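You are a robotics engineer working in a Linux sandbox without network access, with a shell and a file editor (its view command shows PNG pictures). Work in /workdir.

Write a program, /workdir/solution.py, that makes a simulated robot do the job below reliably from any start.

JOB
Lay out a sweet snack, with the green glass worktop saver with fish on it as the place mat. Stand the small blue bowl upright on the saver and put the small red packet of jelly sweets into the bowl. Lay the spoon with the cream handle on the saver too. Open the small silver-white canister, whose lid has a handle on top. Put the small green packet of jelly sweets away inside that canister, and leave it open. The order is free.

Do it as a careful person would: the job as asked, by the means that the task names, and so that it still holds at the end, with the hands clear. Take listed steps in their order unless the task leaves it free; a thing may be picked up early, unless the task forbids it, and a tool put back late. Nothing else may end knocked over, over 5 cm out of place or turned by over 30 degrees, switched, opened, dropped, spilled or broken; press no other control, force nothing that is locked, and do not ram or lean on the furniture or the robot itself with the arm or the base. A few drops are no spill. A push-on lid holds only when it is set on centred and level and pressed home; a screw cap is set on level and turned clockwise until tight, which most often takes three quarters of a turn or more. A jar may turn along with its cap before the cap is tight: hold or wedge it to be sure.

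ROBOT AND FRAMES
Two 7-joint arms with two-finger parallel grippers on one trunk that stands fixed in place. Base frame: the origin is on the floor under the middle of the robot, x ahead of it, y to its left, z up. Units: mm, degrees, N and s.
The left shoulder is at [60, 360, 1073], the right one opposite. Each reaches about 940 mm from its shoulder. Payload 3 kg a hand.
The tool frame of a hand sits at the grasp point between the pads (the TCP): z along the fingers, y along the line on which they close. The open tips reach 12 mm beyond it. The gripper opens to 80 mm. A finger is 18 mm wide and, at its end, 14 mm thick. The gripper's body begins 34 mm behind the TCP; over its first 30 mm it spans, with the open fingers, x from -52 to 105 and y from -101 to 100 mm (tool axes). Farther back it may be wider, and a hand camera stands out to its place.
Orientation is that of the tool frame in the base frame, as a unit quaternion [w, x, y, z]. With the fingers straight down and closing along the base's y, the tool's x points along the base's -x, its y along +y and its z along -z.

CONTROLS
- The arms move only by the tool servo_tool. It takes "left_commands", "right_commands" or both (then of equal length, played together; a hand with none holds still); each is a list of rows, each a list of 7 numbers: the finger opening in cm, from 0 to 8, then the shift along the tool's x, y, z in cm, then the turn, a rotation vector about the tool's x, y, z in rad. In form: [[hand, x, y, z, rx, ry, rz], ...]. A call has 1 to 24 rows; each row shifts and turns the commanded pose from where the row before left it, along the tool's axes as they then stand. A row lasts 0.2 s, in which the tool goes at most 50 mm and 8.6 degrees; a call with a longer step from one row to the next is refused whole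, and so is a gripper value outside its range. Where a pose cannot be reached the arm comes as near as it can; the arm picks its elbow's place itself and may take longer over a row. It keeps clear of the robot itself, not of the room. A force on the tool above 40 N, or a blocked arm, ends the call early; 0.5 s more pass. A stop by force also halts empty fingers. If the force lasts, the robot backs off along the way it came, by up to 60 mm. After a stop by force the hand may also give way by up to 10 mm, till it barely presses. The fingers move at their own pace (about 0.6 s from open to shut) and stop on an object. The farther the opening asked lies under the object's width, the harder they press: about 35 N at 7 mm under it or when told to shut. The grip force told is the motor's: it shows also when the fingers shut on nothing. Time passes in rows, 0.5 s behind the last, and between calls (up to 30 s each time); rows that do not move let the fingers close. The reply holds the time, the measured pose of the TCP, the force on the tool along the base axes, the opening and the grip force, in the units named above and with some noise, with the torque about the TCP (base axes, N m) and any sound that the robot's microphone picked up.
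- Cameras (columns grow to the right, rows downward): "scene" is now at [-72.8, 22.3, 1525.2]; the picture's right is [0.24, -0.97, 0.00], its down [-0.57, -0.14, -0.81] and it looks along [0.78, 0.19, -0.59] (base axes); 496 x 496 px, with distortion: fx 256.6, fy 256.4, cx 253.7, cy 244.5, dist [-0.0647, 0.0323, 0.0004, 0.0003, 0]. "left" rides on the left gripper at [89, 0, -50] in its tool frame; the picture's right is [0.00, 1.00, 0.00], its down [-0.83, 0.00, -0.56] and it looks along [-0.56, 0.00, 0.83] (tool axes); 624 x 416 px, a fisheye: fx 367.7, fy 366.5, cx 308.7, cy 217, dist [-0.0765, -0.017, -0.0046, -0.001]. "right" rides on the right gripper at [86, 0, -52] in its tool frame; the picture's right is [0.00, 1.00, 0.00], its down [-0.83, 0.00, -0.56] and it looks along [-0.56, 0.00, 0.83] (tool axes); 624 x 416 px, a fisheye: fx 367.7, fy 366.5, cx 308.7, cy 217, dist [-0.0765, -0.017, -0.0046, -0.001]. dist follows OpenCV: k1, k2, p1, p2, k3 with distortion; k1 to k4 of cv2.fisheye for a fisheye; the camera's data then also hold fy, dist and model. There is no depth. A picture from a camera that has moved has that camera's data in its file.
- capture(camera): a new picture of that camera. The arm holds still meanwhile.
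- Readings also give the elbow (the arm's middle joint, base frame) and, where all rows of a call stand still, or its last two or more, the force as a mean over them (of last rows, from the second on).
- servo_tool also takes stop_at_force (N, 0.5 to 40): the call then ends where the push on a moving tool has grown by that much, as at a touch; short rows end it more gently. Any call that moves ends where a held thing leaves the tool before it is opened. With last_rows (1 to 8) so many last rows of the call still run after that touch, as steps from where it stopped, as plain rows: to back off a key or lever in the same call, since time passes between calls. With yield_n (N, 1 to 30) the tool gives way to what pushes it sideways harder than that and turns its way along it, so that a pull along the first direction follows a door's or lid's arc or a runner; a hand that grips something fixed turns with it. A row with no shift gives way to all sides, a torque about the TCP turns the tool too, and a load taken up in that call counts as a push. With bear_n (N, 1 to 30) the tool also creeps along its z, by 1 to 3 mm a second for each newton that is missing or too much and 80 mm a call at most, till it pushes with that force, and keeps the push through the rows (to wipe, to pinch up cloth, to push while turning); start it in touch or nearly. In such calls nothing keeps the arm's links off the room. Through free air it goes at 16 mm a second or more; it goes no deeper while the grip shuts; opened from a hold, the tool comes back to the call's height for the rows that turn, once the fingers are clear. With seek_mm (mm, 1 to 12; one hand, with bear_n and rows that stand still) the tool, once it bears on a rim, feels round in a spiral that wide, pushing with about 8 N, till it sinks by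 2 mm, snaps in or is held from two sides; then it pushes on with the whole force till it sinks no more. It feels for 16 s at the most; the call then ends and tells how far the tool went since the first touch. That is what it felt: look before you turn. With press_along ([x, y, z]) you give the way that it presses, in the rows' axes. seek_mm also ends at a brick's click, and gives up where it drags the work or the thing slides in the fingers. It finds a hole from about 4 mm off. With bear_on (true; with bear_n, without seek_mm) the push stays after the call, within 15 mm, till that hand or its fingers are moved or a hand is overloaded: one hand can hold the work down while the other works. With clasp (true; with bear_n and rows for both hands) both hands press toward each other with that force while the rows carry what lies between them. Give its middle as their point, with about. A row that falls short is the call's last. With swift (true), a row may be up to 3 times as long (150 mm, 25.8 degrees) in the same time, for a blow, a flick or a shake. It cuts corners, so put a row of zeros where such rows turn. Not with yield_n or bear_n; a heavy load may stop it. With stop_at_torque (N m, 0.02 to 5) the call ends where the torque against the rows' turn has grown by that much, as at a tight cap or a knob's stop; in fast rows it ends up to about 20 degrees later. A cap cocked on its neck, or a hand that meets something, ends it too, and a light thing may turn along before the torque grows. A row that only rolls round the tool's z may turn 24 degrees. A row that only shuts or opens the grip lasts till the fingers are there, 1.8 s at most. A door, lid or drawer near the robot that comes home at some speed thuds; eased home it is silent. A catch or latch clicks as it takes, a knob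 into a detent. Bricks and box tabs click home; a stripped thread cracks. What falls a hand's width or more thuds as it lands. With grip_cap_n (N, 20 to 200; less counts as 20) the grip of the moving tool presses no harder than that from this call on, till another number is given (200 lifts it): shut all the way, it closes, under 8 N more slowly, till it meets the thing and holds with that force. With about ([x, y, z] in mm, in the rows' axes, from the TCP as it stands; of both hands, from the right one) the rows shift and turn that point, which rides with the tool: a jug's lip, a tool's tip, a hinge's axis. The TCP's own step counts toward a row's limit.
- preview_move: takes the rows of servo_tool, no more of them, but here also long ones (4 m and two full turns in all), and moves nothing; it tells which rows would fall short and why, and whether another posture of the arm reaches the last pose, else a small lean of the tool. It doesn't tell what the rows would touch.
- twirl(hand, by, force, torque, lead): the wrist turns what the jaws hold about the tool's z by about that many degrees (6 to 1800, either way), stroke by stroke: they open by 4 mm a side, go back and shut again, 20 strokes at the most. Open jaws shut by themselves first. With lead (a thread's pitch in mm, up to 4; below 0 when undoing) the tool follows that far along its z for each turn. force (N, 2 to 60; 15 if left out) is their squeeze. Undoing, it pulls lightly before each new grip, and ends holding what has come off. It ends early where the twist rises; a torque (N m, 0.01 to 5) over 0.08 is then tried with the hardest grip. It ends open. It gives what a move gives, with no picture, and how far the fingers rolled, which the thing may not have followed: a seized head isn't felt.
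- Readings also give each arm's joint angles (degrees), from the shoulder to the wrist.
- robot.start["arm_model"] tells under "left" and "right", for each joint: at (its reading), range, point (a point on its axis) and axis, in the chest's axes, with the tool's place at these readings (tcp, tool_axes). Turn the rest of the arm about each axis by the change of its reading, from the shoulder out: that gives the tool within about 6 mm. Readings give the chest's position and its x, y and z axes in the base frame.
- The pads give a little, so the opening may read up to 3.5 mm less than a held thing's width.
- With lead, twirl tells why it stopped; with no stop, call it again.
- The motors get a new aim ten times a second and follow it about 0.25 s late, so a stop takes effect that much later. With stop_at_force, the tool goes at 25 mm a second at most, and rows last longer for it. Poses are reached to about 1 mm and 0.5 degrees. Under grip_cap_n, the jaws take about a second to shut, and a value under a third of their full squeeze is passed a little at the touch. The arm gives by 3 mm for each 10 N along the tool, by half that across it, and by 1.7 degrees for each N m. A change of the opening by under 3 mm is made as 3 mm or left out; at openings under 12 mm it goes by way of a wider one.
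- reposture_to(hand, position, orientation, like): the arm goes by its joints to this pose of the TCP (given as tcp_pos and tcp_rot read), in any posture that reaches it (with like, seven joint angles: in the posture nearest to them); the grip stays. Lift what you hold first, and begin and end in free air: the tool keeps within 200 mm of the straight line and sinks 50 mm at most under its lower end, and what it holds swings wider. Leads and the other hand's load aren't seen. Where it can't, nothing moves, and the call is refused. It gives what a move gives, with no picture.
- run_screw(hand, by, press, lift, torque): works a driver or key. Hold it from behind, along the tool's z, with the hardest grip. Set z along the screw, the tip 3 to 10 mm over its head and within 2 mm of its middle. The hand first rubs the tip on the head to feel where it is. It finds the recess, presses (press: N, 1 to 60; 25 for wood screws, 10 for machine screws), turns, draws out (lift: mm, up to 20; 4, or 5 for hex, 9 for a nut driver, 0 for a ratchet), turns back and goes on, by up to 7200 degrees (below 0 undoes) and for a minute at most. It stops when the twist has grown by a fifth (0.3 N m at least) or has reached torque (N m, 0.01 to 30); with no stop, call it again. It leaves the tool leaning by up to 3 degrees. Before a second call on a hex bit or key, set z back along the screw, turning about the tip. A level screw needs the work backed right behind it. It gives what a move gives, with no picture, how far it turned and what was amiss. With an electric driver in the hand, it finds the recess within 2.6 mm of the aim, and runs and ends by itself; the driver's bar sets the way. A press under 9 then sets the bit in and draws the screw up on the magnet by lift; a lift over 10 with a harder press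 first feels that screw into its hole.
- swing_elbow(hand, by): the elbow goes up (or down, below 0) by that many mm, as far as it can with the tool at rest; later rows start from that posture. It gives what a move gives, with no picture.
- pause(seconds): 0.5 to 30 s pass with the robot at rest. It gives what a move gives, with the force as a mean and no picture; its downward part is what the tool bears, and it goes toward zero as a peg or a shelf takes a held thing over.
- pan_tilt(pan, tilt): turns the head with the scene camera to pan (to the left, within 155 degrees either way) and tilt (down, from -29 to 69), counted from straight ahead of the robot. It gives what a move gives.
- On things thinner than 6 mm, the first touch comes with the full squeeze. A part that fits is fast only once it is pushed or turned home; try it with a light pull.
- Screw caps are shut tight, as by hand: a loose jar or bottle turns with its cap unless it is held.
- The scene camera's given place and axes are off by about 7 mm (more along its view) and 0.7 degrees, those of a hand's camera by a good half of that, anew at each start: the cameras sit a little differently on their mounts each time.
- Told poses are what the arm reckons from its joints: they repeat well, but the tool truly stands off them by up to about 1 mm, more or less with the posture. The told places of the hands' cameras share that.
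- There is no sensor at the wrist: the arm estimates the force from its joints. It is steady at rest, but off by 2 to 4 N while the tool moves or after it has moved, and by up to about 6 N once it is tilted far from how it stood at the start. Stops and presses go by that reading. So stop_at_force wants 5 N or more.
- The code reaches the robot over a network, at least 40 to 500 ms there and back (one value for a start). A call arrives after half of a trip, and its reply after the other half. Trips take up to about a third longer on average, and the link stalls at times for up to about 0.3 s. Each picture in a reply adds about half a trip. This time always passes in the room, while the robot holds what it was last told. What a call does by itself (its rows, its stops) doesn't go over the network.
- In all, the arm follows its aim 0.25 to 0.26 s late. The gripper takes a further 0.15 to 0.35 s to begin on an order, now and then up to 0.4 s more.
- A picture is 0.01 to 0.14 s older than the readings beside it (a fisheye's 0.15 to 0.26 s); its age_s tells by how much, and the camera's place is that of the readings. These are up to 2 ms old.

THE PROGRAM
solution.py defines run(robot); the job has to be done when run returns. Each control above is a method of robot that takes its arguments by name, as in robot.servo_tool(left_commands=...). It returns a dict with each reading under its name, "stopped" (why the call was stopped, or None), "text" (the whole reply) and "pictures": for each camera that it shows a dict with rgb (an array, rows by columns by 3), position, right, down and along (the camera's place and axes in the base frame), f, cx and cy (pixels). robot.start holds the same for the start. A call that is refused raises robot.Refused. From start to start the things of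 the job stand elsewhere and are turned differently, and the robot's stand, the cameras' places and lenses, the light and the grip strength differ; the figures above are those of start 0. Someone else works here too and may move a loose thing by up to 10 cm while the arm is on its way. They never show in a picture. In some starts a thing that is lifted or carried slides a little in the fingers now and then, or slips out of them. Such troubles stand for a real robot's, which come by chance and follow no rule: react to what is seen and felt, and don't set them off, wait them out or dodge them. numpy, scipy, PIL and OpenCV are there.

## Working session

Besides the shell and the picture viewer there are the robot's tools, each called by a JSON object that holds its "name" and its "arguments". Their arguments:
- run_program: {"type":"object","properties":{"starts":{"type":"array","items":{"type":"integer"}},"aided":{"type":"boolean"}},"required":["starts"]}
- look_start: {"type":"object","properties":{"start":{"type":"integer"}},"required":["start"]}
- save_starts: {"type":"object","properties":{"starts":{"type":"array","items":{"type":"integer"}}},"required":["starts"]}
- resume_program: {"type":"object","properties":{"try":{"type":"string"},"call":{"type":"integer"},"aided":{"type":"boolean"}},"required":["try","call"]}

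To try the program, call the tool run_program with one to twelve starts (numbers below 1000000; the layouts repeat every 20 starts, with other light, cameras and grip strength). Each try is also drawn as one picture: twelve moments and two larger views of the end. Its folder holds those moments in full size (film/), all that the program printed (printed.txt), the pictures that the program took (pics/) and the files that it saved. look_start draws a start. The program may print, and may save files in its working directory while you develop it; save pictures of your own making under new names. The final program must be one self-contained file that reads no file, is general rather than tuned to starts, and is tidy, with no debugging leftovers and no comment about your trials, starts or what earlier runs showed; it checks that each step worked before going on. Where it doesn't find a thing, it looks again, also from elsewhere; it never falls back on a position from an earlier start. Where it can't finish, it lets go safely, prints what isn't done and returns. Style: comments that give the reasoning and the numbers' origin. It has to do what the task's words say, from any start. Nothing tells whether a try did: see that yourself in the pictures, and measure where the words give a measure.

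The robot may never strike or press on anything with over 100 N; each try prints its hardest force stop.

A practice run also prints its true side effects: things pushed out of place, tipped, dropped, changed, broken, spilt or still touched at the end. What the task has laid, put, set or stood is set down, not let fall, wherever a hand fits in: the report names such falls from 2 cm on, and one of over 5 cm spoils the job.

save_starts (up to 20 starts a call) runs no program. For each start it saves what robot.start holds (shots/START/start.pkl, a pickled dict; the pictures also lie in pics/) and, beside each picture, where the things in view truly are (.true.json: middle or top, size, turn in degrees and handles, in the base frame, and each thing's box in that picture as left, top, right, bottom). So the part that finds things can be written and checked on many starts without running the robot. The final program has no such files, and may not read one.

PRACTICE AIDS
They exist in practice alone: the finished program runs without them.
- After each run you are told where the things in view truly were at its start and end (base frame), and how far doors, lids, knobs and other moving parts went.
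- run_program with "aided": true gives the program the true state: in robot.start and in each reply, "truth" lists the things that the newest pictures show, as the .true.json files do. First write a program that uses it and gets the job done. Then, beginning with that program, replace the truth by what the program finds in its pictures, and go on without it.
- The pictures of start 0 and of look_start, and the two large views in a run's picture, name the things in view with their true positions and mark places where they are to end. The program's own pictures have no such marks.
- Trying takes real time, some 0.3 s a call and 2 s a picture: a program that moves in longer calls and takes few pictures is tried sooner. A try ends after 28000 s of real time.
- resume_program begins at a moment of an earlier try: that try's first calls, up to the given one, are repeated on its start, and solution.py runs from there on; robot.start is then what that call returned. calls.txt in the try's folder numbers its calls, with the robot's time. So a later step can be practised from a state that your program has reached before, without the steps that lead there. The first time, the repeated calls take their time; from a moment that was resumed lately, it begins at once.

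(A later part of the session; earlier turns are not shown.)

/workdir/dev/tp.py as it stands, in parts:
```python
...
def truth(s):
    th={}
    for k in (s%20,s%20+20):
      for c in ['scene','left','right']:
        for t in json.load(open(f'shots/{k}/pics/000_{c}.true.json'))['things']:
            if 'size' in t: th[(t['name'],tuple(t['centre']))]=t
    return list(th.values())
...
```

View /workdir/start0/pics/000_scene.png

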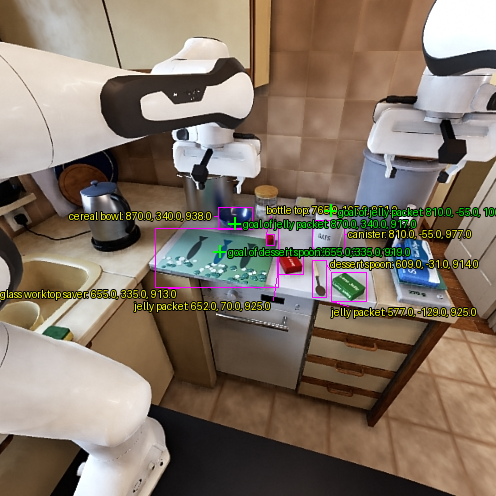

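```bash
cd /workdir && cat dev/e3.py && cat dev/mont.py && cat dev/tq.py && ls runs/006_start0 runs/006_start0/pics | head -80 && cat runs/006_start0/printed.txt | cut -c1-250 | head -70
```

```text
def tr(a,*names):
    a.look()
    for t in a.last['truth']:
        if any(n in t['name'] for n in names): print('      T',t['name'],t['centre'],t['yaw'],t['tilt'],t['foot_top_z'])
def run(robot):
    L,R=Arm(robot,'left'),Arm(robot,'right')
    V=np.array
    T=tool(90,0,-28)
    L.go(([600,340,1150],tool(90)))
    L.hand(40)
    k=V([870-69,340,957.])
    L.go((k-80*T[:,2],T))
    L.go((k,T),step=10,stop_at_force=6)
    tr(L,'bowl'); L.hand(0); tr(L,'bowl')
    L.go((k+[0,0,35],T),step=10); tr(L,'bowl')
    k2=V([640-69,260,957+6.])
    L.go((k2+[0,0,29],T),step=25); tr(L,'bowl')
    L.go((k2+[0,0,-10],T),step=2,stop_at_force=5); tr(L,'bowl')
    L.hand(30); L.go((L.p-80*T[:,2],T),step=15); tr(L,'bowl')
    # red
    L.hand(80)
    T=tool(29)
    L.go(([652,70,1080],T))
    L.go(([652,70,932],T),step=10,stop_at_force=6); L.hand(0); tr(L,'jelly')
    L.go(([652,70,1030],T),step=20); L.go(([640,260,1030],T),step=25); tr(L,'jelly','bowl')
    L.go(([640,260,930],T),step=2,stop_at_force=5); tr(L,'jelly','bowl')
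    L.hand(68); tr(L,'jelly','bowl'); L.go(([640,260,1060],T),step=15); tr(L,'jelly','bowl')
    # spoon
    L.hand(45); T=tool(12); u=V([np.cos(np.radians(12)),np.sin(np.radians(12)),0]); k=V([609,-31,923.])+25*u
    L.go((k+[0,0,130],T)); L.go((k-[0,0,10],T),step=3,stop_at_force=5); L.go((L.p+[0,0,3],T)); L.hand(0); tr(L,'spoon')
    L.go((k+[0,0,120],T),step=20); tr(L,'spoon'); T=tool(0)
    L.go(([660,420,1043],T),step=25); L.go(([660,420,950],T),step=20); L.go(([660,420,915],T),step=2,stop_at_force=5); tr(L,'spoon')
    L.hand(40); L.go(([660,420,1100],T)); tr(L,'spoon')
    L.go(([450,400,1250],T))
    # green
    R.go(([500,-200,1250],tool(-90))); R.go(([500,-200,1150],tool(0)))
    T=tool(46,45); u=V([np.cos(np.radians(46)),np.sin(np.radians(46)),0]); k=V([577,-129,928.])-20*u
    print(robot.preview_move(right_commands=R.rows([(k-100*T[:,2],T),(k,T)],step=100,turn=20))['text'])
    R.go((k-100*T[:,2],T)); R.go((k,T),step=10,stop_at_force=6); R.hand(0); tr(R,'jelly')
    R.go((k+[0,0,100],T),step=15); tr(R,'jelly')
    T=tool(-60,-45)
    R.go(([620,-60,1028],tool(0,0)),([620,-60,1000],T),step=20,turn=6); tr(R,'jelly')
    R.go(([620,-60,960],T),step=2,stop_at_force=5); tr(R,'jelly')
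    R.hand(80); tr(R,'jelly'); R.go((R.p-100*T[:,2],T),step=15); tr(R,'jelly')
import sys
from PIL import Image
def mont(files,out,cols=3,scale=1.0):
    ims=[Image.open(f).convert('RGB') if isinstance(f,str) else Image.fromarray(f) for f in files]
    ims=[i.resize((int(i.width*scale),int(i.height*scale)),Image.LANCZOS) for i in ims]
    w=max(i.width for i in ims); h=max(i.height for i in ims); rows=(len(ims)+cols-1)//cols
    M=Image.new('RGB',(w*cols,h*rows))
    for i,im in enumerate(ims): M.paste(im,((i%cols)*w,(i//cols)*h))
    M.save(out)
if __name__=='__main__': mont(sys.argv[4:],sys.argv[1],int(sys.argv[2]),float(sys.argv[3]))
exec(open('dev/tp.py').read().split("if __name__")[0])
out=[]
for s,c in [(9,'right'),(5,'right'),(0,'right'),(31,'right')]:
    d=pickle.load(open(f'shots/{s}/start.pkl','rb')); pic=d['pictures'][c]; pose=pose_of(d,c)
    v=View(pic,pose,80,mounting_error(pic,pose,80))
    g=v.light+5.18; rgb=np.clip(np.exp(np.dstack([g+v.red,g,g+v.blue]))-8,0,255).astype(np.uint8)
    rgb[~v.valid]//=3
    e1=np.dstack([v.reddish(),v.greenish(),v.bluish()]); e2=np.dstack([v.wooden(),v.cream(),v.sea_green()])
    a=[rgb,(e1*255).astype(np.uint8),(e2*255).astype(np.uint8)]
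    out+=[x[:500,200:820] for x in a]
mont(out,'v/a.png',3,0.8)
runs/006_start0:
calls.txt
film
film.png
pics
printed.txt
solution.py

runs/006_start0/pics:
000_left.json
000_left.png
000_right.json
000_right.png
000_scene.json
000_scene.png
006_left.json
006_left.png
009_left.json
009_left.png
011_left.json
011_left.png
013_left.json
013_left.png
016_left.json
016_left.png
020_left.json
020_left.png
027_left.json
027_left.png
031_left.json
031_left.png
035_left.json
035_left.png
037_left.json
037_left.png
040_left.json
040_left.png
049_left.json
049_left.png
052_left.json
052_left.png
057_left.json
057_left.png
061_left.json
061_left.png
072_right.json
072_right.png
074_right.json
074_right.png
077_right.json
077_right.png
079_right.json
079_right.png
081_right.json
081_right.png
084_right.json
084_right.png
left go [ 600  340 1150] err [-0.1 -0.4  0.5] 0.41 q [10.4, -3.7, -8.0, 111.1, -0.7, 72.8, -87.7] F [-0.7 -0.2  0.2] w 79.9 t 3.1  []
left hand 40 -> 40.0 0.0 [ 0.4  0.1 -0.4] 
left go [ 763.4  340.  1027.6] err [0.9 0.  0.4] 0.41 q [8.7, 18.7, -7.3, 110.4, 2.5, 23.0, -89.3] F [-1.1 -0.8 -0.2] w 40.0 t 6.4  []
left go [801. 340. 957.] err [-0.6  0.1  0.1] 0.16 q [6.3, 30.5, -4.9, 103.3, 4.2, 18.4, -91.2] F [-0.3 -1.3 -0.6] w 40.0 t 10.4  []
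      T cereal bowl [870.0, 340.0, 938.0] 0.0 0 [910.0, 966.0]
left hand 0 -> 6.5 34.9 [-0.8 -1.7  0.2] 
      T cereal bowl [871.0, 339.0, 947.0] -1.0 7 [909.0, 984.0]
left go [801. 340. 992.] err [-0.5 -0.2 -0.1] 0.3 q [6.5, 27.4, -5.3, 102.4, 3.3, 22.5, -90.5] F [ 0.1 -1.6 -2.9] w 6.5 t 14.9  []
      T cereal bowl [871.0, 339.0, 981.0] -1.0 7 [943.0, 1019.0]
left go [571. 260. 992.] err [ 0.4 -1.4 -2.2] 0.33 q [19.6, -4.9, -11.2, 147.6, -28.8, 10.5, -54.6] F [ 0.2  0.1 -3.1] w 6.5 t 17.9  []
      T cereal bowl [642.0, 258.0, 979.0] -1.0 7 [941.0, 1018.0]
left go [571. 260. 953.] err [0.4 0.5 6.3] 0.38 q [17.4, -0.2, -10.8, 147.5, -36.7, 5.7, -47.5] F [-1.2  0.  -0.3] w 6.5 t 22.9 stopped in row 19 (left hand): the force on the tool changed by as much as was asked; the commanded pose now lies on the r
      T cereal bowl [642.0, 260.0, 949.0] -1.0 8 [910.0, 988.0]
left hand 30 -> 29.5 0.0 [-0.4 -0.8  0.6] 
left go [ 533.8  260.4 1028.8] err [ 0.3  0.8 -0.9] 0.16 q [21.2, -16.2, -11.3, 152.7, -26.5, 17.2, -56.8] F [ 0.6 -2.3 -0.3] w 29.5 t 27.1  []
      T cereal bowl [646.0, 261.0, 944.0] 1.0 0 [916.0, 972.0]
left hand 80 -> 79.6 0.0 [-0.2 -1.8 -1. ] 
left go [ 652   70 1080] err [-0.7  0.   1.6] 0.39 q [36.6, 19.6, -12.3, 91.0, 4.6, 69.8, -128.0] F [ 0.5 -1.1 -0.7] w 79.6 t 31.7  []
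left go [652  70 932] err [ 1.  -0.2 -1.5] 0.36 q [36.6, 28.5, -12.0, 100.8, 7.7, 51.4, -129.8] F [-0.7 -0.5 -3.2] w 79.6 t 38.4  []
left hand 0 -> 59.8 34.9 [ 0.4 -1.8 -0.4] 
      T jelly packet [653.0, 69.0, 925.0] 29.0 0 [910.0, 940.0]
      T jelly packet [577.0, -129.0, 925.0] -134.0 0 [910.0, 940.0]
left go [ 652   70 1030] err [-1.2  0.  -0.1] 0.49 q [36.5, 21.3, -11.8, 96.3, 4.6, 62.6, -127.9] F [ 0.2  0.9 -2.3] w 59.8 t 42.3  []
left go [ 640  260 1030] err [-0.3  0.2 -0.4] 0.29 q [25.3, 9.5, -16.3, 113.2, 3.4, 57.7, -143.3] F [-0.6 -0.7 -1. ] w 59.8 t 44.6  []
      T cereal bowl [646.0, 261.0, 944.0] 1.0 0 [916.0, 972.0]
      T jelly packet [639.0, 260.0, 1023.0] 29.0 0 [1008.0, 1038.0]
      T jelly packet [577.0, -129.0, 925.0] -134.0 0 [910.0, 940.0]
left go [640 260 930] err [-0.1 -0.2 33.5] 0.25 q [27.5, 14.7, -18.5, 116.9, 6.3, 49.3, -145.3] F [ 1.4 -2.4 -0.8] w 59.8 t 53.4 stopped in row 11 (left hand): the force on the tool changed by as much as was asked; the commanded pose now lies on the 
      T cereal bowl [646.0, 261.0, 944.0] 1.0 0 [916.0, 972.0]
      T jelly packet [639.0, 259.0, 957.0] 29.0 0 [942.0, 973.0]
      T jelly packet [577.0, -129.0, 925.0] -134.0 0 [910.0, 940.0]
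left hand 68 -> 67.7 0.0 [ 0.6 -2.6 -0.7] 
      T cereal bowl [646.0, 261.0, 944.0] 1.0 0 [916.0, 972.0]
      T jelly packet [641.0, 260.0, 951.0] 29.0 8 [931.0, 972.0]
      T jelly packet [577.0, -129.0, 925.0] -134.0 0 [910.0, 940.0]
left go [ 640  260 1060] err [-0.3  0.3  0.8] 0.31 q [27.2, 7.7, -18.2, 110.7, 2.9, 61.9, -143.5] F [-0.3 -0.1 -1.4] w 67.7 t 57.6  []
      T cereal bowl [646.0, 261.0, 944.0] 1.0 0 [916.0, 972.0]
      T jelly packet [641.0, 260.0, 951.0] 29.0 8 [931.0, 972.0]
      T jelly packet [577.0, -129.0, 925.0] -134.0 0 [910.0, 940.0]
left hand 45 -> 44.6 0.1 [-0.3  0.  -1.3] 
left go [ 633.5  -25.8 1053. ] err [0.6 0.1 0.1] 0.17 q [39.9, 26.8, -7.6, 84.0, 3.5, 69.4, -136.1] F [0.1 0.2 0.1] w 44.6 t 61.6  []
left go [633.5 -25.8 913. ] err [ 0.3 -0.4  9.2] 0.13 q [39.9, 34.2, -7.2, 92.2, 5.1, 53.9, -137.1] F [-0.9 -0.4 -0.2] w 44.6 t 72.3 stopped in row 22 (left hand): the force on the tool changed by as much as was asked; the commanded pose now lies on 
left go [633.8 -26.2 925.2] err [ 0.1 -0.1  0.3] 0.13 q [39.9, 33.9, -7.2, 92.1, 5.0, 54.2, -137.1] F [ 0.7  1.  -0.7] w 44.6 t 73.2  []
left hand 0 -> 13.0 35.0 [-0.1  0.6 -1.6] 
      T dessert spoon [610.0, -32.0, 915.0] -168.0 0 [910.0, 919.0]
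left go [ 633.5  -25.8 1043. ] err [ 0.7  0.7 -0.1] 0.37 q [39.0, 27.1, -6.4, 84.9, 2.8, 68.3, -135.8] F [-0.5  0.8 -1.4] w 13.0 t 77.4  []
      T dessert spoon [610.0, -30.0, 1032.0] -168.0 1 [1027.0, 1037.0]
left go [ 660  420 1043] err [-0.4 -0.7 -1.7] 0.38 q [12.9, 11.5, -19.7, 108.9, 4.5, 60.4, -188.4] F [-0.1 -0.6 -1.8] w 13.0 t 82.0  []
left go [660 420 950] err [ 0.8 -0.2  0.4] 0.23 q [13.9, 18.6, -20.7, 113.9, 8.6, 49.0, -191.6] F [-0.4 -0.2 -0.1] w 13.0 t 83.8  []
left go [660 420 915] err [ 0.6  0.  21.4] 0.99 q [12.9, 19.8, -19.7, 114.2, 10.1, 47.7, -193.0] F [ 0.3 -0.9  3. ] w 13.0 t 86.5 stopped in row 10 (left hand): the force on the tool changed by as much as was asked; the commanded pose now lies on the
      T dessert spoon [636.0, 420.0, 926.0] 180.0 1 [921.0, 931.0]
left hand 40 -> 40.0 0.1 [ 0.9 -0.1  2.6] 
left go [ 660  420 1100] err [-1.1 -1.5 -0.4] 0.57 q [13.4, 8.7, -20.0, 103.9, 2.7, 67.9, -187.7] F [ 1.1  0.7 -0.5] w 40.0 t 89.9  []
      T dessert spoon [635.0, 420.0, 920.0] 180.0 0 [916.0, 925.0]
left go [ 450  400 1250] err [ 0.  -2.3 -1.1] 0.58 q [16.0, -31.1, -15.7, 121.8, -8.2, 87.9, -177.1] F [ 0.4  0.6 -0.4] w 40.0 t 92.6  []
right go [ 500 -200 1250] err [-0.2  0.4  0.2] 0.3 q [23.7, -16.0, -3.2, 109.6, -0.7, 86.5, -69.5] F [ 3.7  0.8 -0.5] w 79.9 t 95.7  []
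right go [ 500 -200 1150] err [ 0.6 -0.3  1.1] 0.16 q [33.6, -16.8, -12.2, 124.5, -3.8, 72.0, -156.8] F [-0.4  2.3 -0.7] w 79.9 t 98.8  []
every row is in reach
right go [ 514.  -194.3  998.7] err [ 0.3  0.7 -0. ] 0.46 q [86.0, -27.7, -75.5, 160.7, -12.4, -9.9, -209.9] F [2.6 0.4 2.3] w 79.9 t 101.5  []
right go [ 563.1 -143.4  928. ] err [-0.3 -0.2 -1. ] 0.09 q [138.5, -25.7, -124.1, 148.5, -19.2, -20.6, -201.0] F [ 1.2  0.5 -2.4] w 79.9 t 106.2  []
right hand 0 -> 59.8 35.6 [ 1.3  0.4 -2.3] 
      T jelly packet [641.0, 260.0, 951.0] 29.0 8 [931.0, 972.0]
      T jelly packet [577.0, -129.0, 925.0] -134.0 0 [910.0, 940.0]
right go [ 563.1 -143.4 1028. ] err [ 0.3 -0.4  0.6] 0.22 q [101.8, -24.2, -86.9, 147.6, -29.9, -4.2, -188.4] F [ 1.6  2.2 -3.9] w 59.8 t 110.7  []
      T jelly packet [641.0, 260.0, 951.0] 29.0 8 [931.0, 972.0]
      T jelly packet [577.0, -129.0, 1026.0] -134.0 0 [1011.0, 1041.0]
right go [ 620  -60 1000] err [-0.9  0.5 -0.4] 0.34 q [144.6, -46.3, -114.5, 100.9, 4.4, 62.0, -99.0] F [ 3.3  0.2 -1.3] w 59.8 t 116.6  []
      T jelly packet [641.0, 260.0, 951.0] 29.0 8 [931.0, 972.0]
      T jelly packet [618.0, -58.0, 979.0] -139.0 90 [936.0, 1022.0]
right go [620 -60 960] err [-0.6  0.7 13.3] 0.16 q [145.6, -48.5, -115.9, 101.5, 2.6, 60.0, -99.4] F [ 0.6  0.9 -2. ] w 59.8 t 120.9 stopped in row 16 (right hand): the force on the tool changed by as much as was asked; the commanded pose now lies on
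```

```bash
cd /workdir && python3 - <<'E'
import json,pickle,sys
sys.path.insert(0,'dev')
from tp import *
for t in truth(0): print(t)
d=pickle.load(open('shots/0/start.pkl','rb'))
print([k for k in d]); print(d['arm_model'])
E
```

```text
{'name': 'cereal bowl', 'centre': [870.0, 340.0, 938.0], 'size': [150.0, 143.0, 56.0], 'yaw': 0.0, 'tilt': 0, 'foot_top_z': [910.0, 966.0], 'box': [497, 273, 562, 336]}
{'name': 'glass worktop saver', 'centre': [655.0, 335.0, 913.0], 'size': [270.0, 400.0, 6.0], 'yaw': 0.0, 'tilt': 0, 'foot_top_z': [910.0, 916.0], 'box': [444, 112, 632, 269]}
{'name': 'jelly packet', 'centre': [652.0, 70.0, 925.0], 'size': [85.0, 60.0, 30.0], 'yaw': 29.0, 'tilt': 0, 'foot_top_z': [910.0, 940.0], 'box': [399, 165, 458, 238]}
{'name': 'dessert spoon', 'centre': [609.0, -31.0, 914.0], 'size': [181.0, 32.0, 9.0], 'yaw': -168.0, 'tilt': 0, 'foot_top_z': [910.0, 919.0], 'box': [343, 107, 375, 227]}
{'name': 'canister', 'centre': [810.0, -55.0, 977.0], 'size': [106.0, 106.0, 135.0], 'yaw': -107.0, 'tilt': 0, 'foot_top_z': [910.0, 1045.0], 'box': [305, 254, 380, 327]}
{'name': 'jelly packet', 'centre': [577.0, -129.0, 925.0], 'size': [85.0, 60.0, 30.0], 'yaw': -134.0, 'tilt': 0, 'foot_top_z': [910.0, 940.0], 'box': [246, 110, 330, 191]}
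{'name': 'bottle top', 'centre': [765.0, 165.0, 931.0], 'size': [32.0, 32.0, 30.0], 'yaw': 0.0, 'tilt': 0, 'foot_top_z': [916.0, 946.0], 'box': [474, 239, 494, 262]}
{'name': 'lid', 'centre': [810.0, -55.0, 1053.0], 'size': [112.0, 112.0, 44.0], 'yaw': -107.0, 'tilt': 0, 'foot_top_z': [1031.0, 1075.0], 'handles': [[810.0, -55.0, 1070.0]], 'box': [302, 309, 384, 366]}
['stopped', 'text', 'time', 'left_tcp_pos', 'left_tcp_rot', 'left_ft_force', 'left_ft_torque', 'left_width', 'left_gripper_force', 'left_joint angles', 'left_elbow', 'right_tcp_pos', 'right_tcp_rot', 'right_ft_force', 'right_ft_torque', 'right_width', 'right_gripper_force', 'right_joint angles', 'right_elbow', 'chest position', 'chest axes', 'head pan, tilt', 'pictures', 'arm_model']
{'left': {'at': [6.77, -20.7, 6.21, 111.5, 2.18, 89.11, 12.57], 'range': [[-164.0, 164.0], [-99.0, 99.0], [-164.0, 164.0], [6.0, 174.0], [-164.0, 164.0], [-33.0, 179.0], [-209.0, 119.0]], 'point': [[60.0, 360.0, 0.0], [60.0, 360.0, 0.0], [-50.9, 373.2, 295.6], [24.2, 355.3, 324.6], [399.6, 268.5, 400.9], [399.6, 268.5, 400.9], [485.5, 249.4, 293.9]], 'axis': [[0.0, 0.0, -1.0], [0.118, 0.993, 0.0], [0.351, -0.0417, -0.9354], [0.2177, 0.9753, 0.0382], [-0.976, 0.2172, 0.016], [0.2172, 0.9761, 0.0002], [0.0003, -0.0003, 1.0]], 'slides': [False, False, False, False, False, False, False], 'tcp': [485.4, 249.4, 193.9], 'tool_axes': [[-1.0, -0.0003, 0.0003], [-0.0003, 1.0, 0.0003], [-0.0003, 0.0003, -1.0]]}, 'right': {'at': [15.52, -15.81, 8.58, 94.28, 2.42, 101.37, 24.23], 'range': [[-164.0, 164.0], [-99.0, 99.0], [-164.0, 164.0], [6.0, 174.0], [-164.0, 164.0], [-33.0, 179.0], [-209.0, 119.0]], 'point': [[60.0, -360.0, 0.0], [60.0, -360.0, 0.0], [-23.0, -383.0, 304.0], [49.4, -350.2, 326.3], [376.5, -199.1, 482.7], [376.5, -199.1, 482.7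], [456.6, -162.9, 375.7]], 'axis': [[0.0, 0.0, 1.0], [-0.2676, 0.9635, 0.0], [-0.2625, -0.0729, 0.9622], [-0.4028, 0.9144, -0.0406], [0.894, 0.4026, 0.1969], [-0.4108, 0.9117, 0.0008], [-0.0005, 0.0007, -1.0]], 'slides': [False, False, False, False, False, False, False], 'tcp': [456.6, -162.9, 275.7], 'tool_axes': [[-1.0, -0.0004, 0.0005], [-0.0004, 1.0, 0.0007], [-0.0005, 0.0007, -1.0]]}}
```

```bash
cd /workdir && python3 dev/mont.py v/a.png 3 0.8 runs/006_start0/pics/{006,013,027,031,037,049,057}_left.png runs/006_start0/pics/{072,077,079,081,084}_right.png
```

```text
(no output)
```

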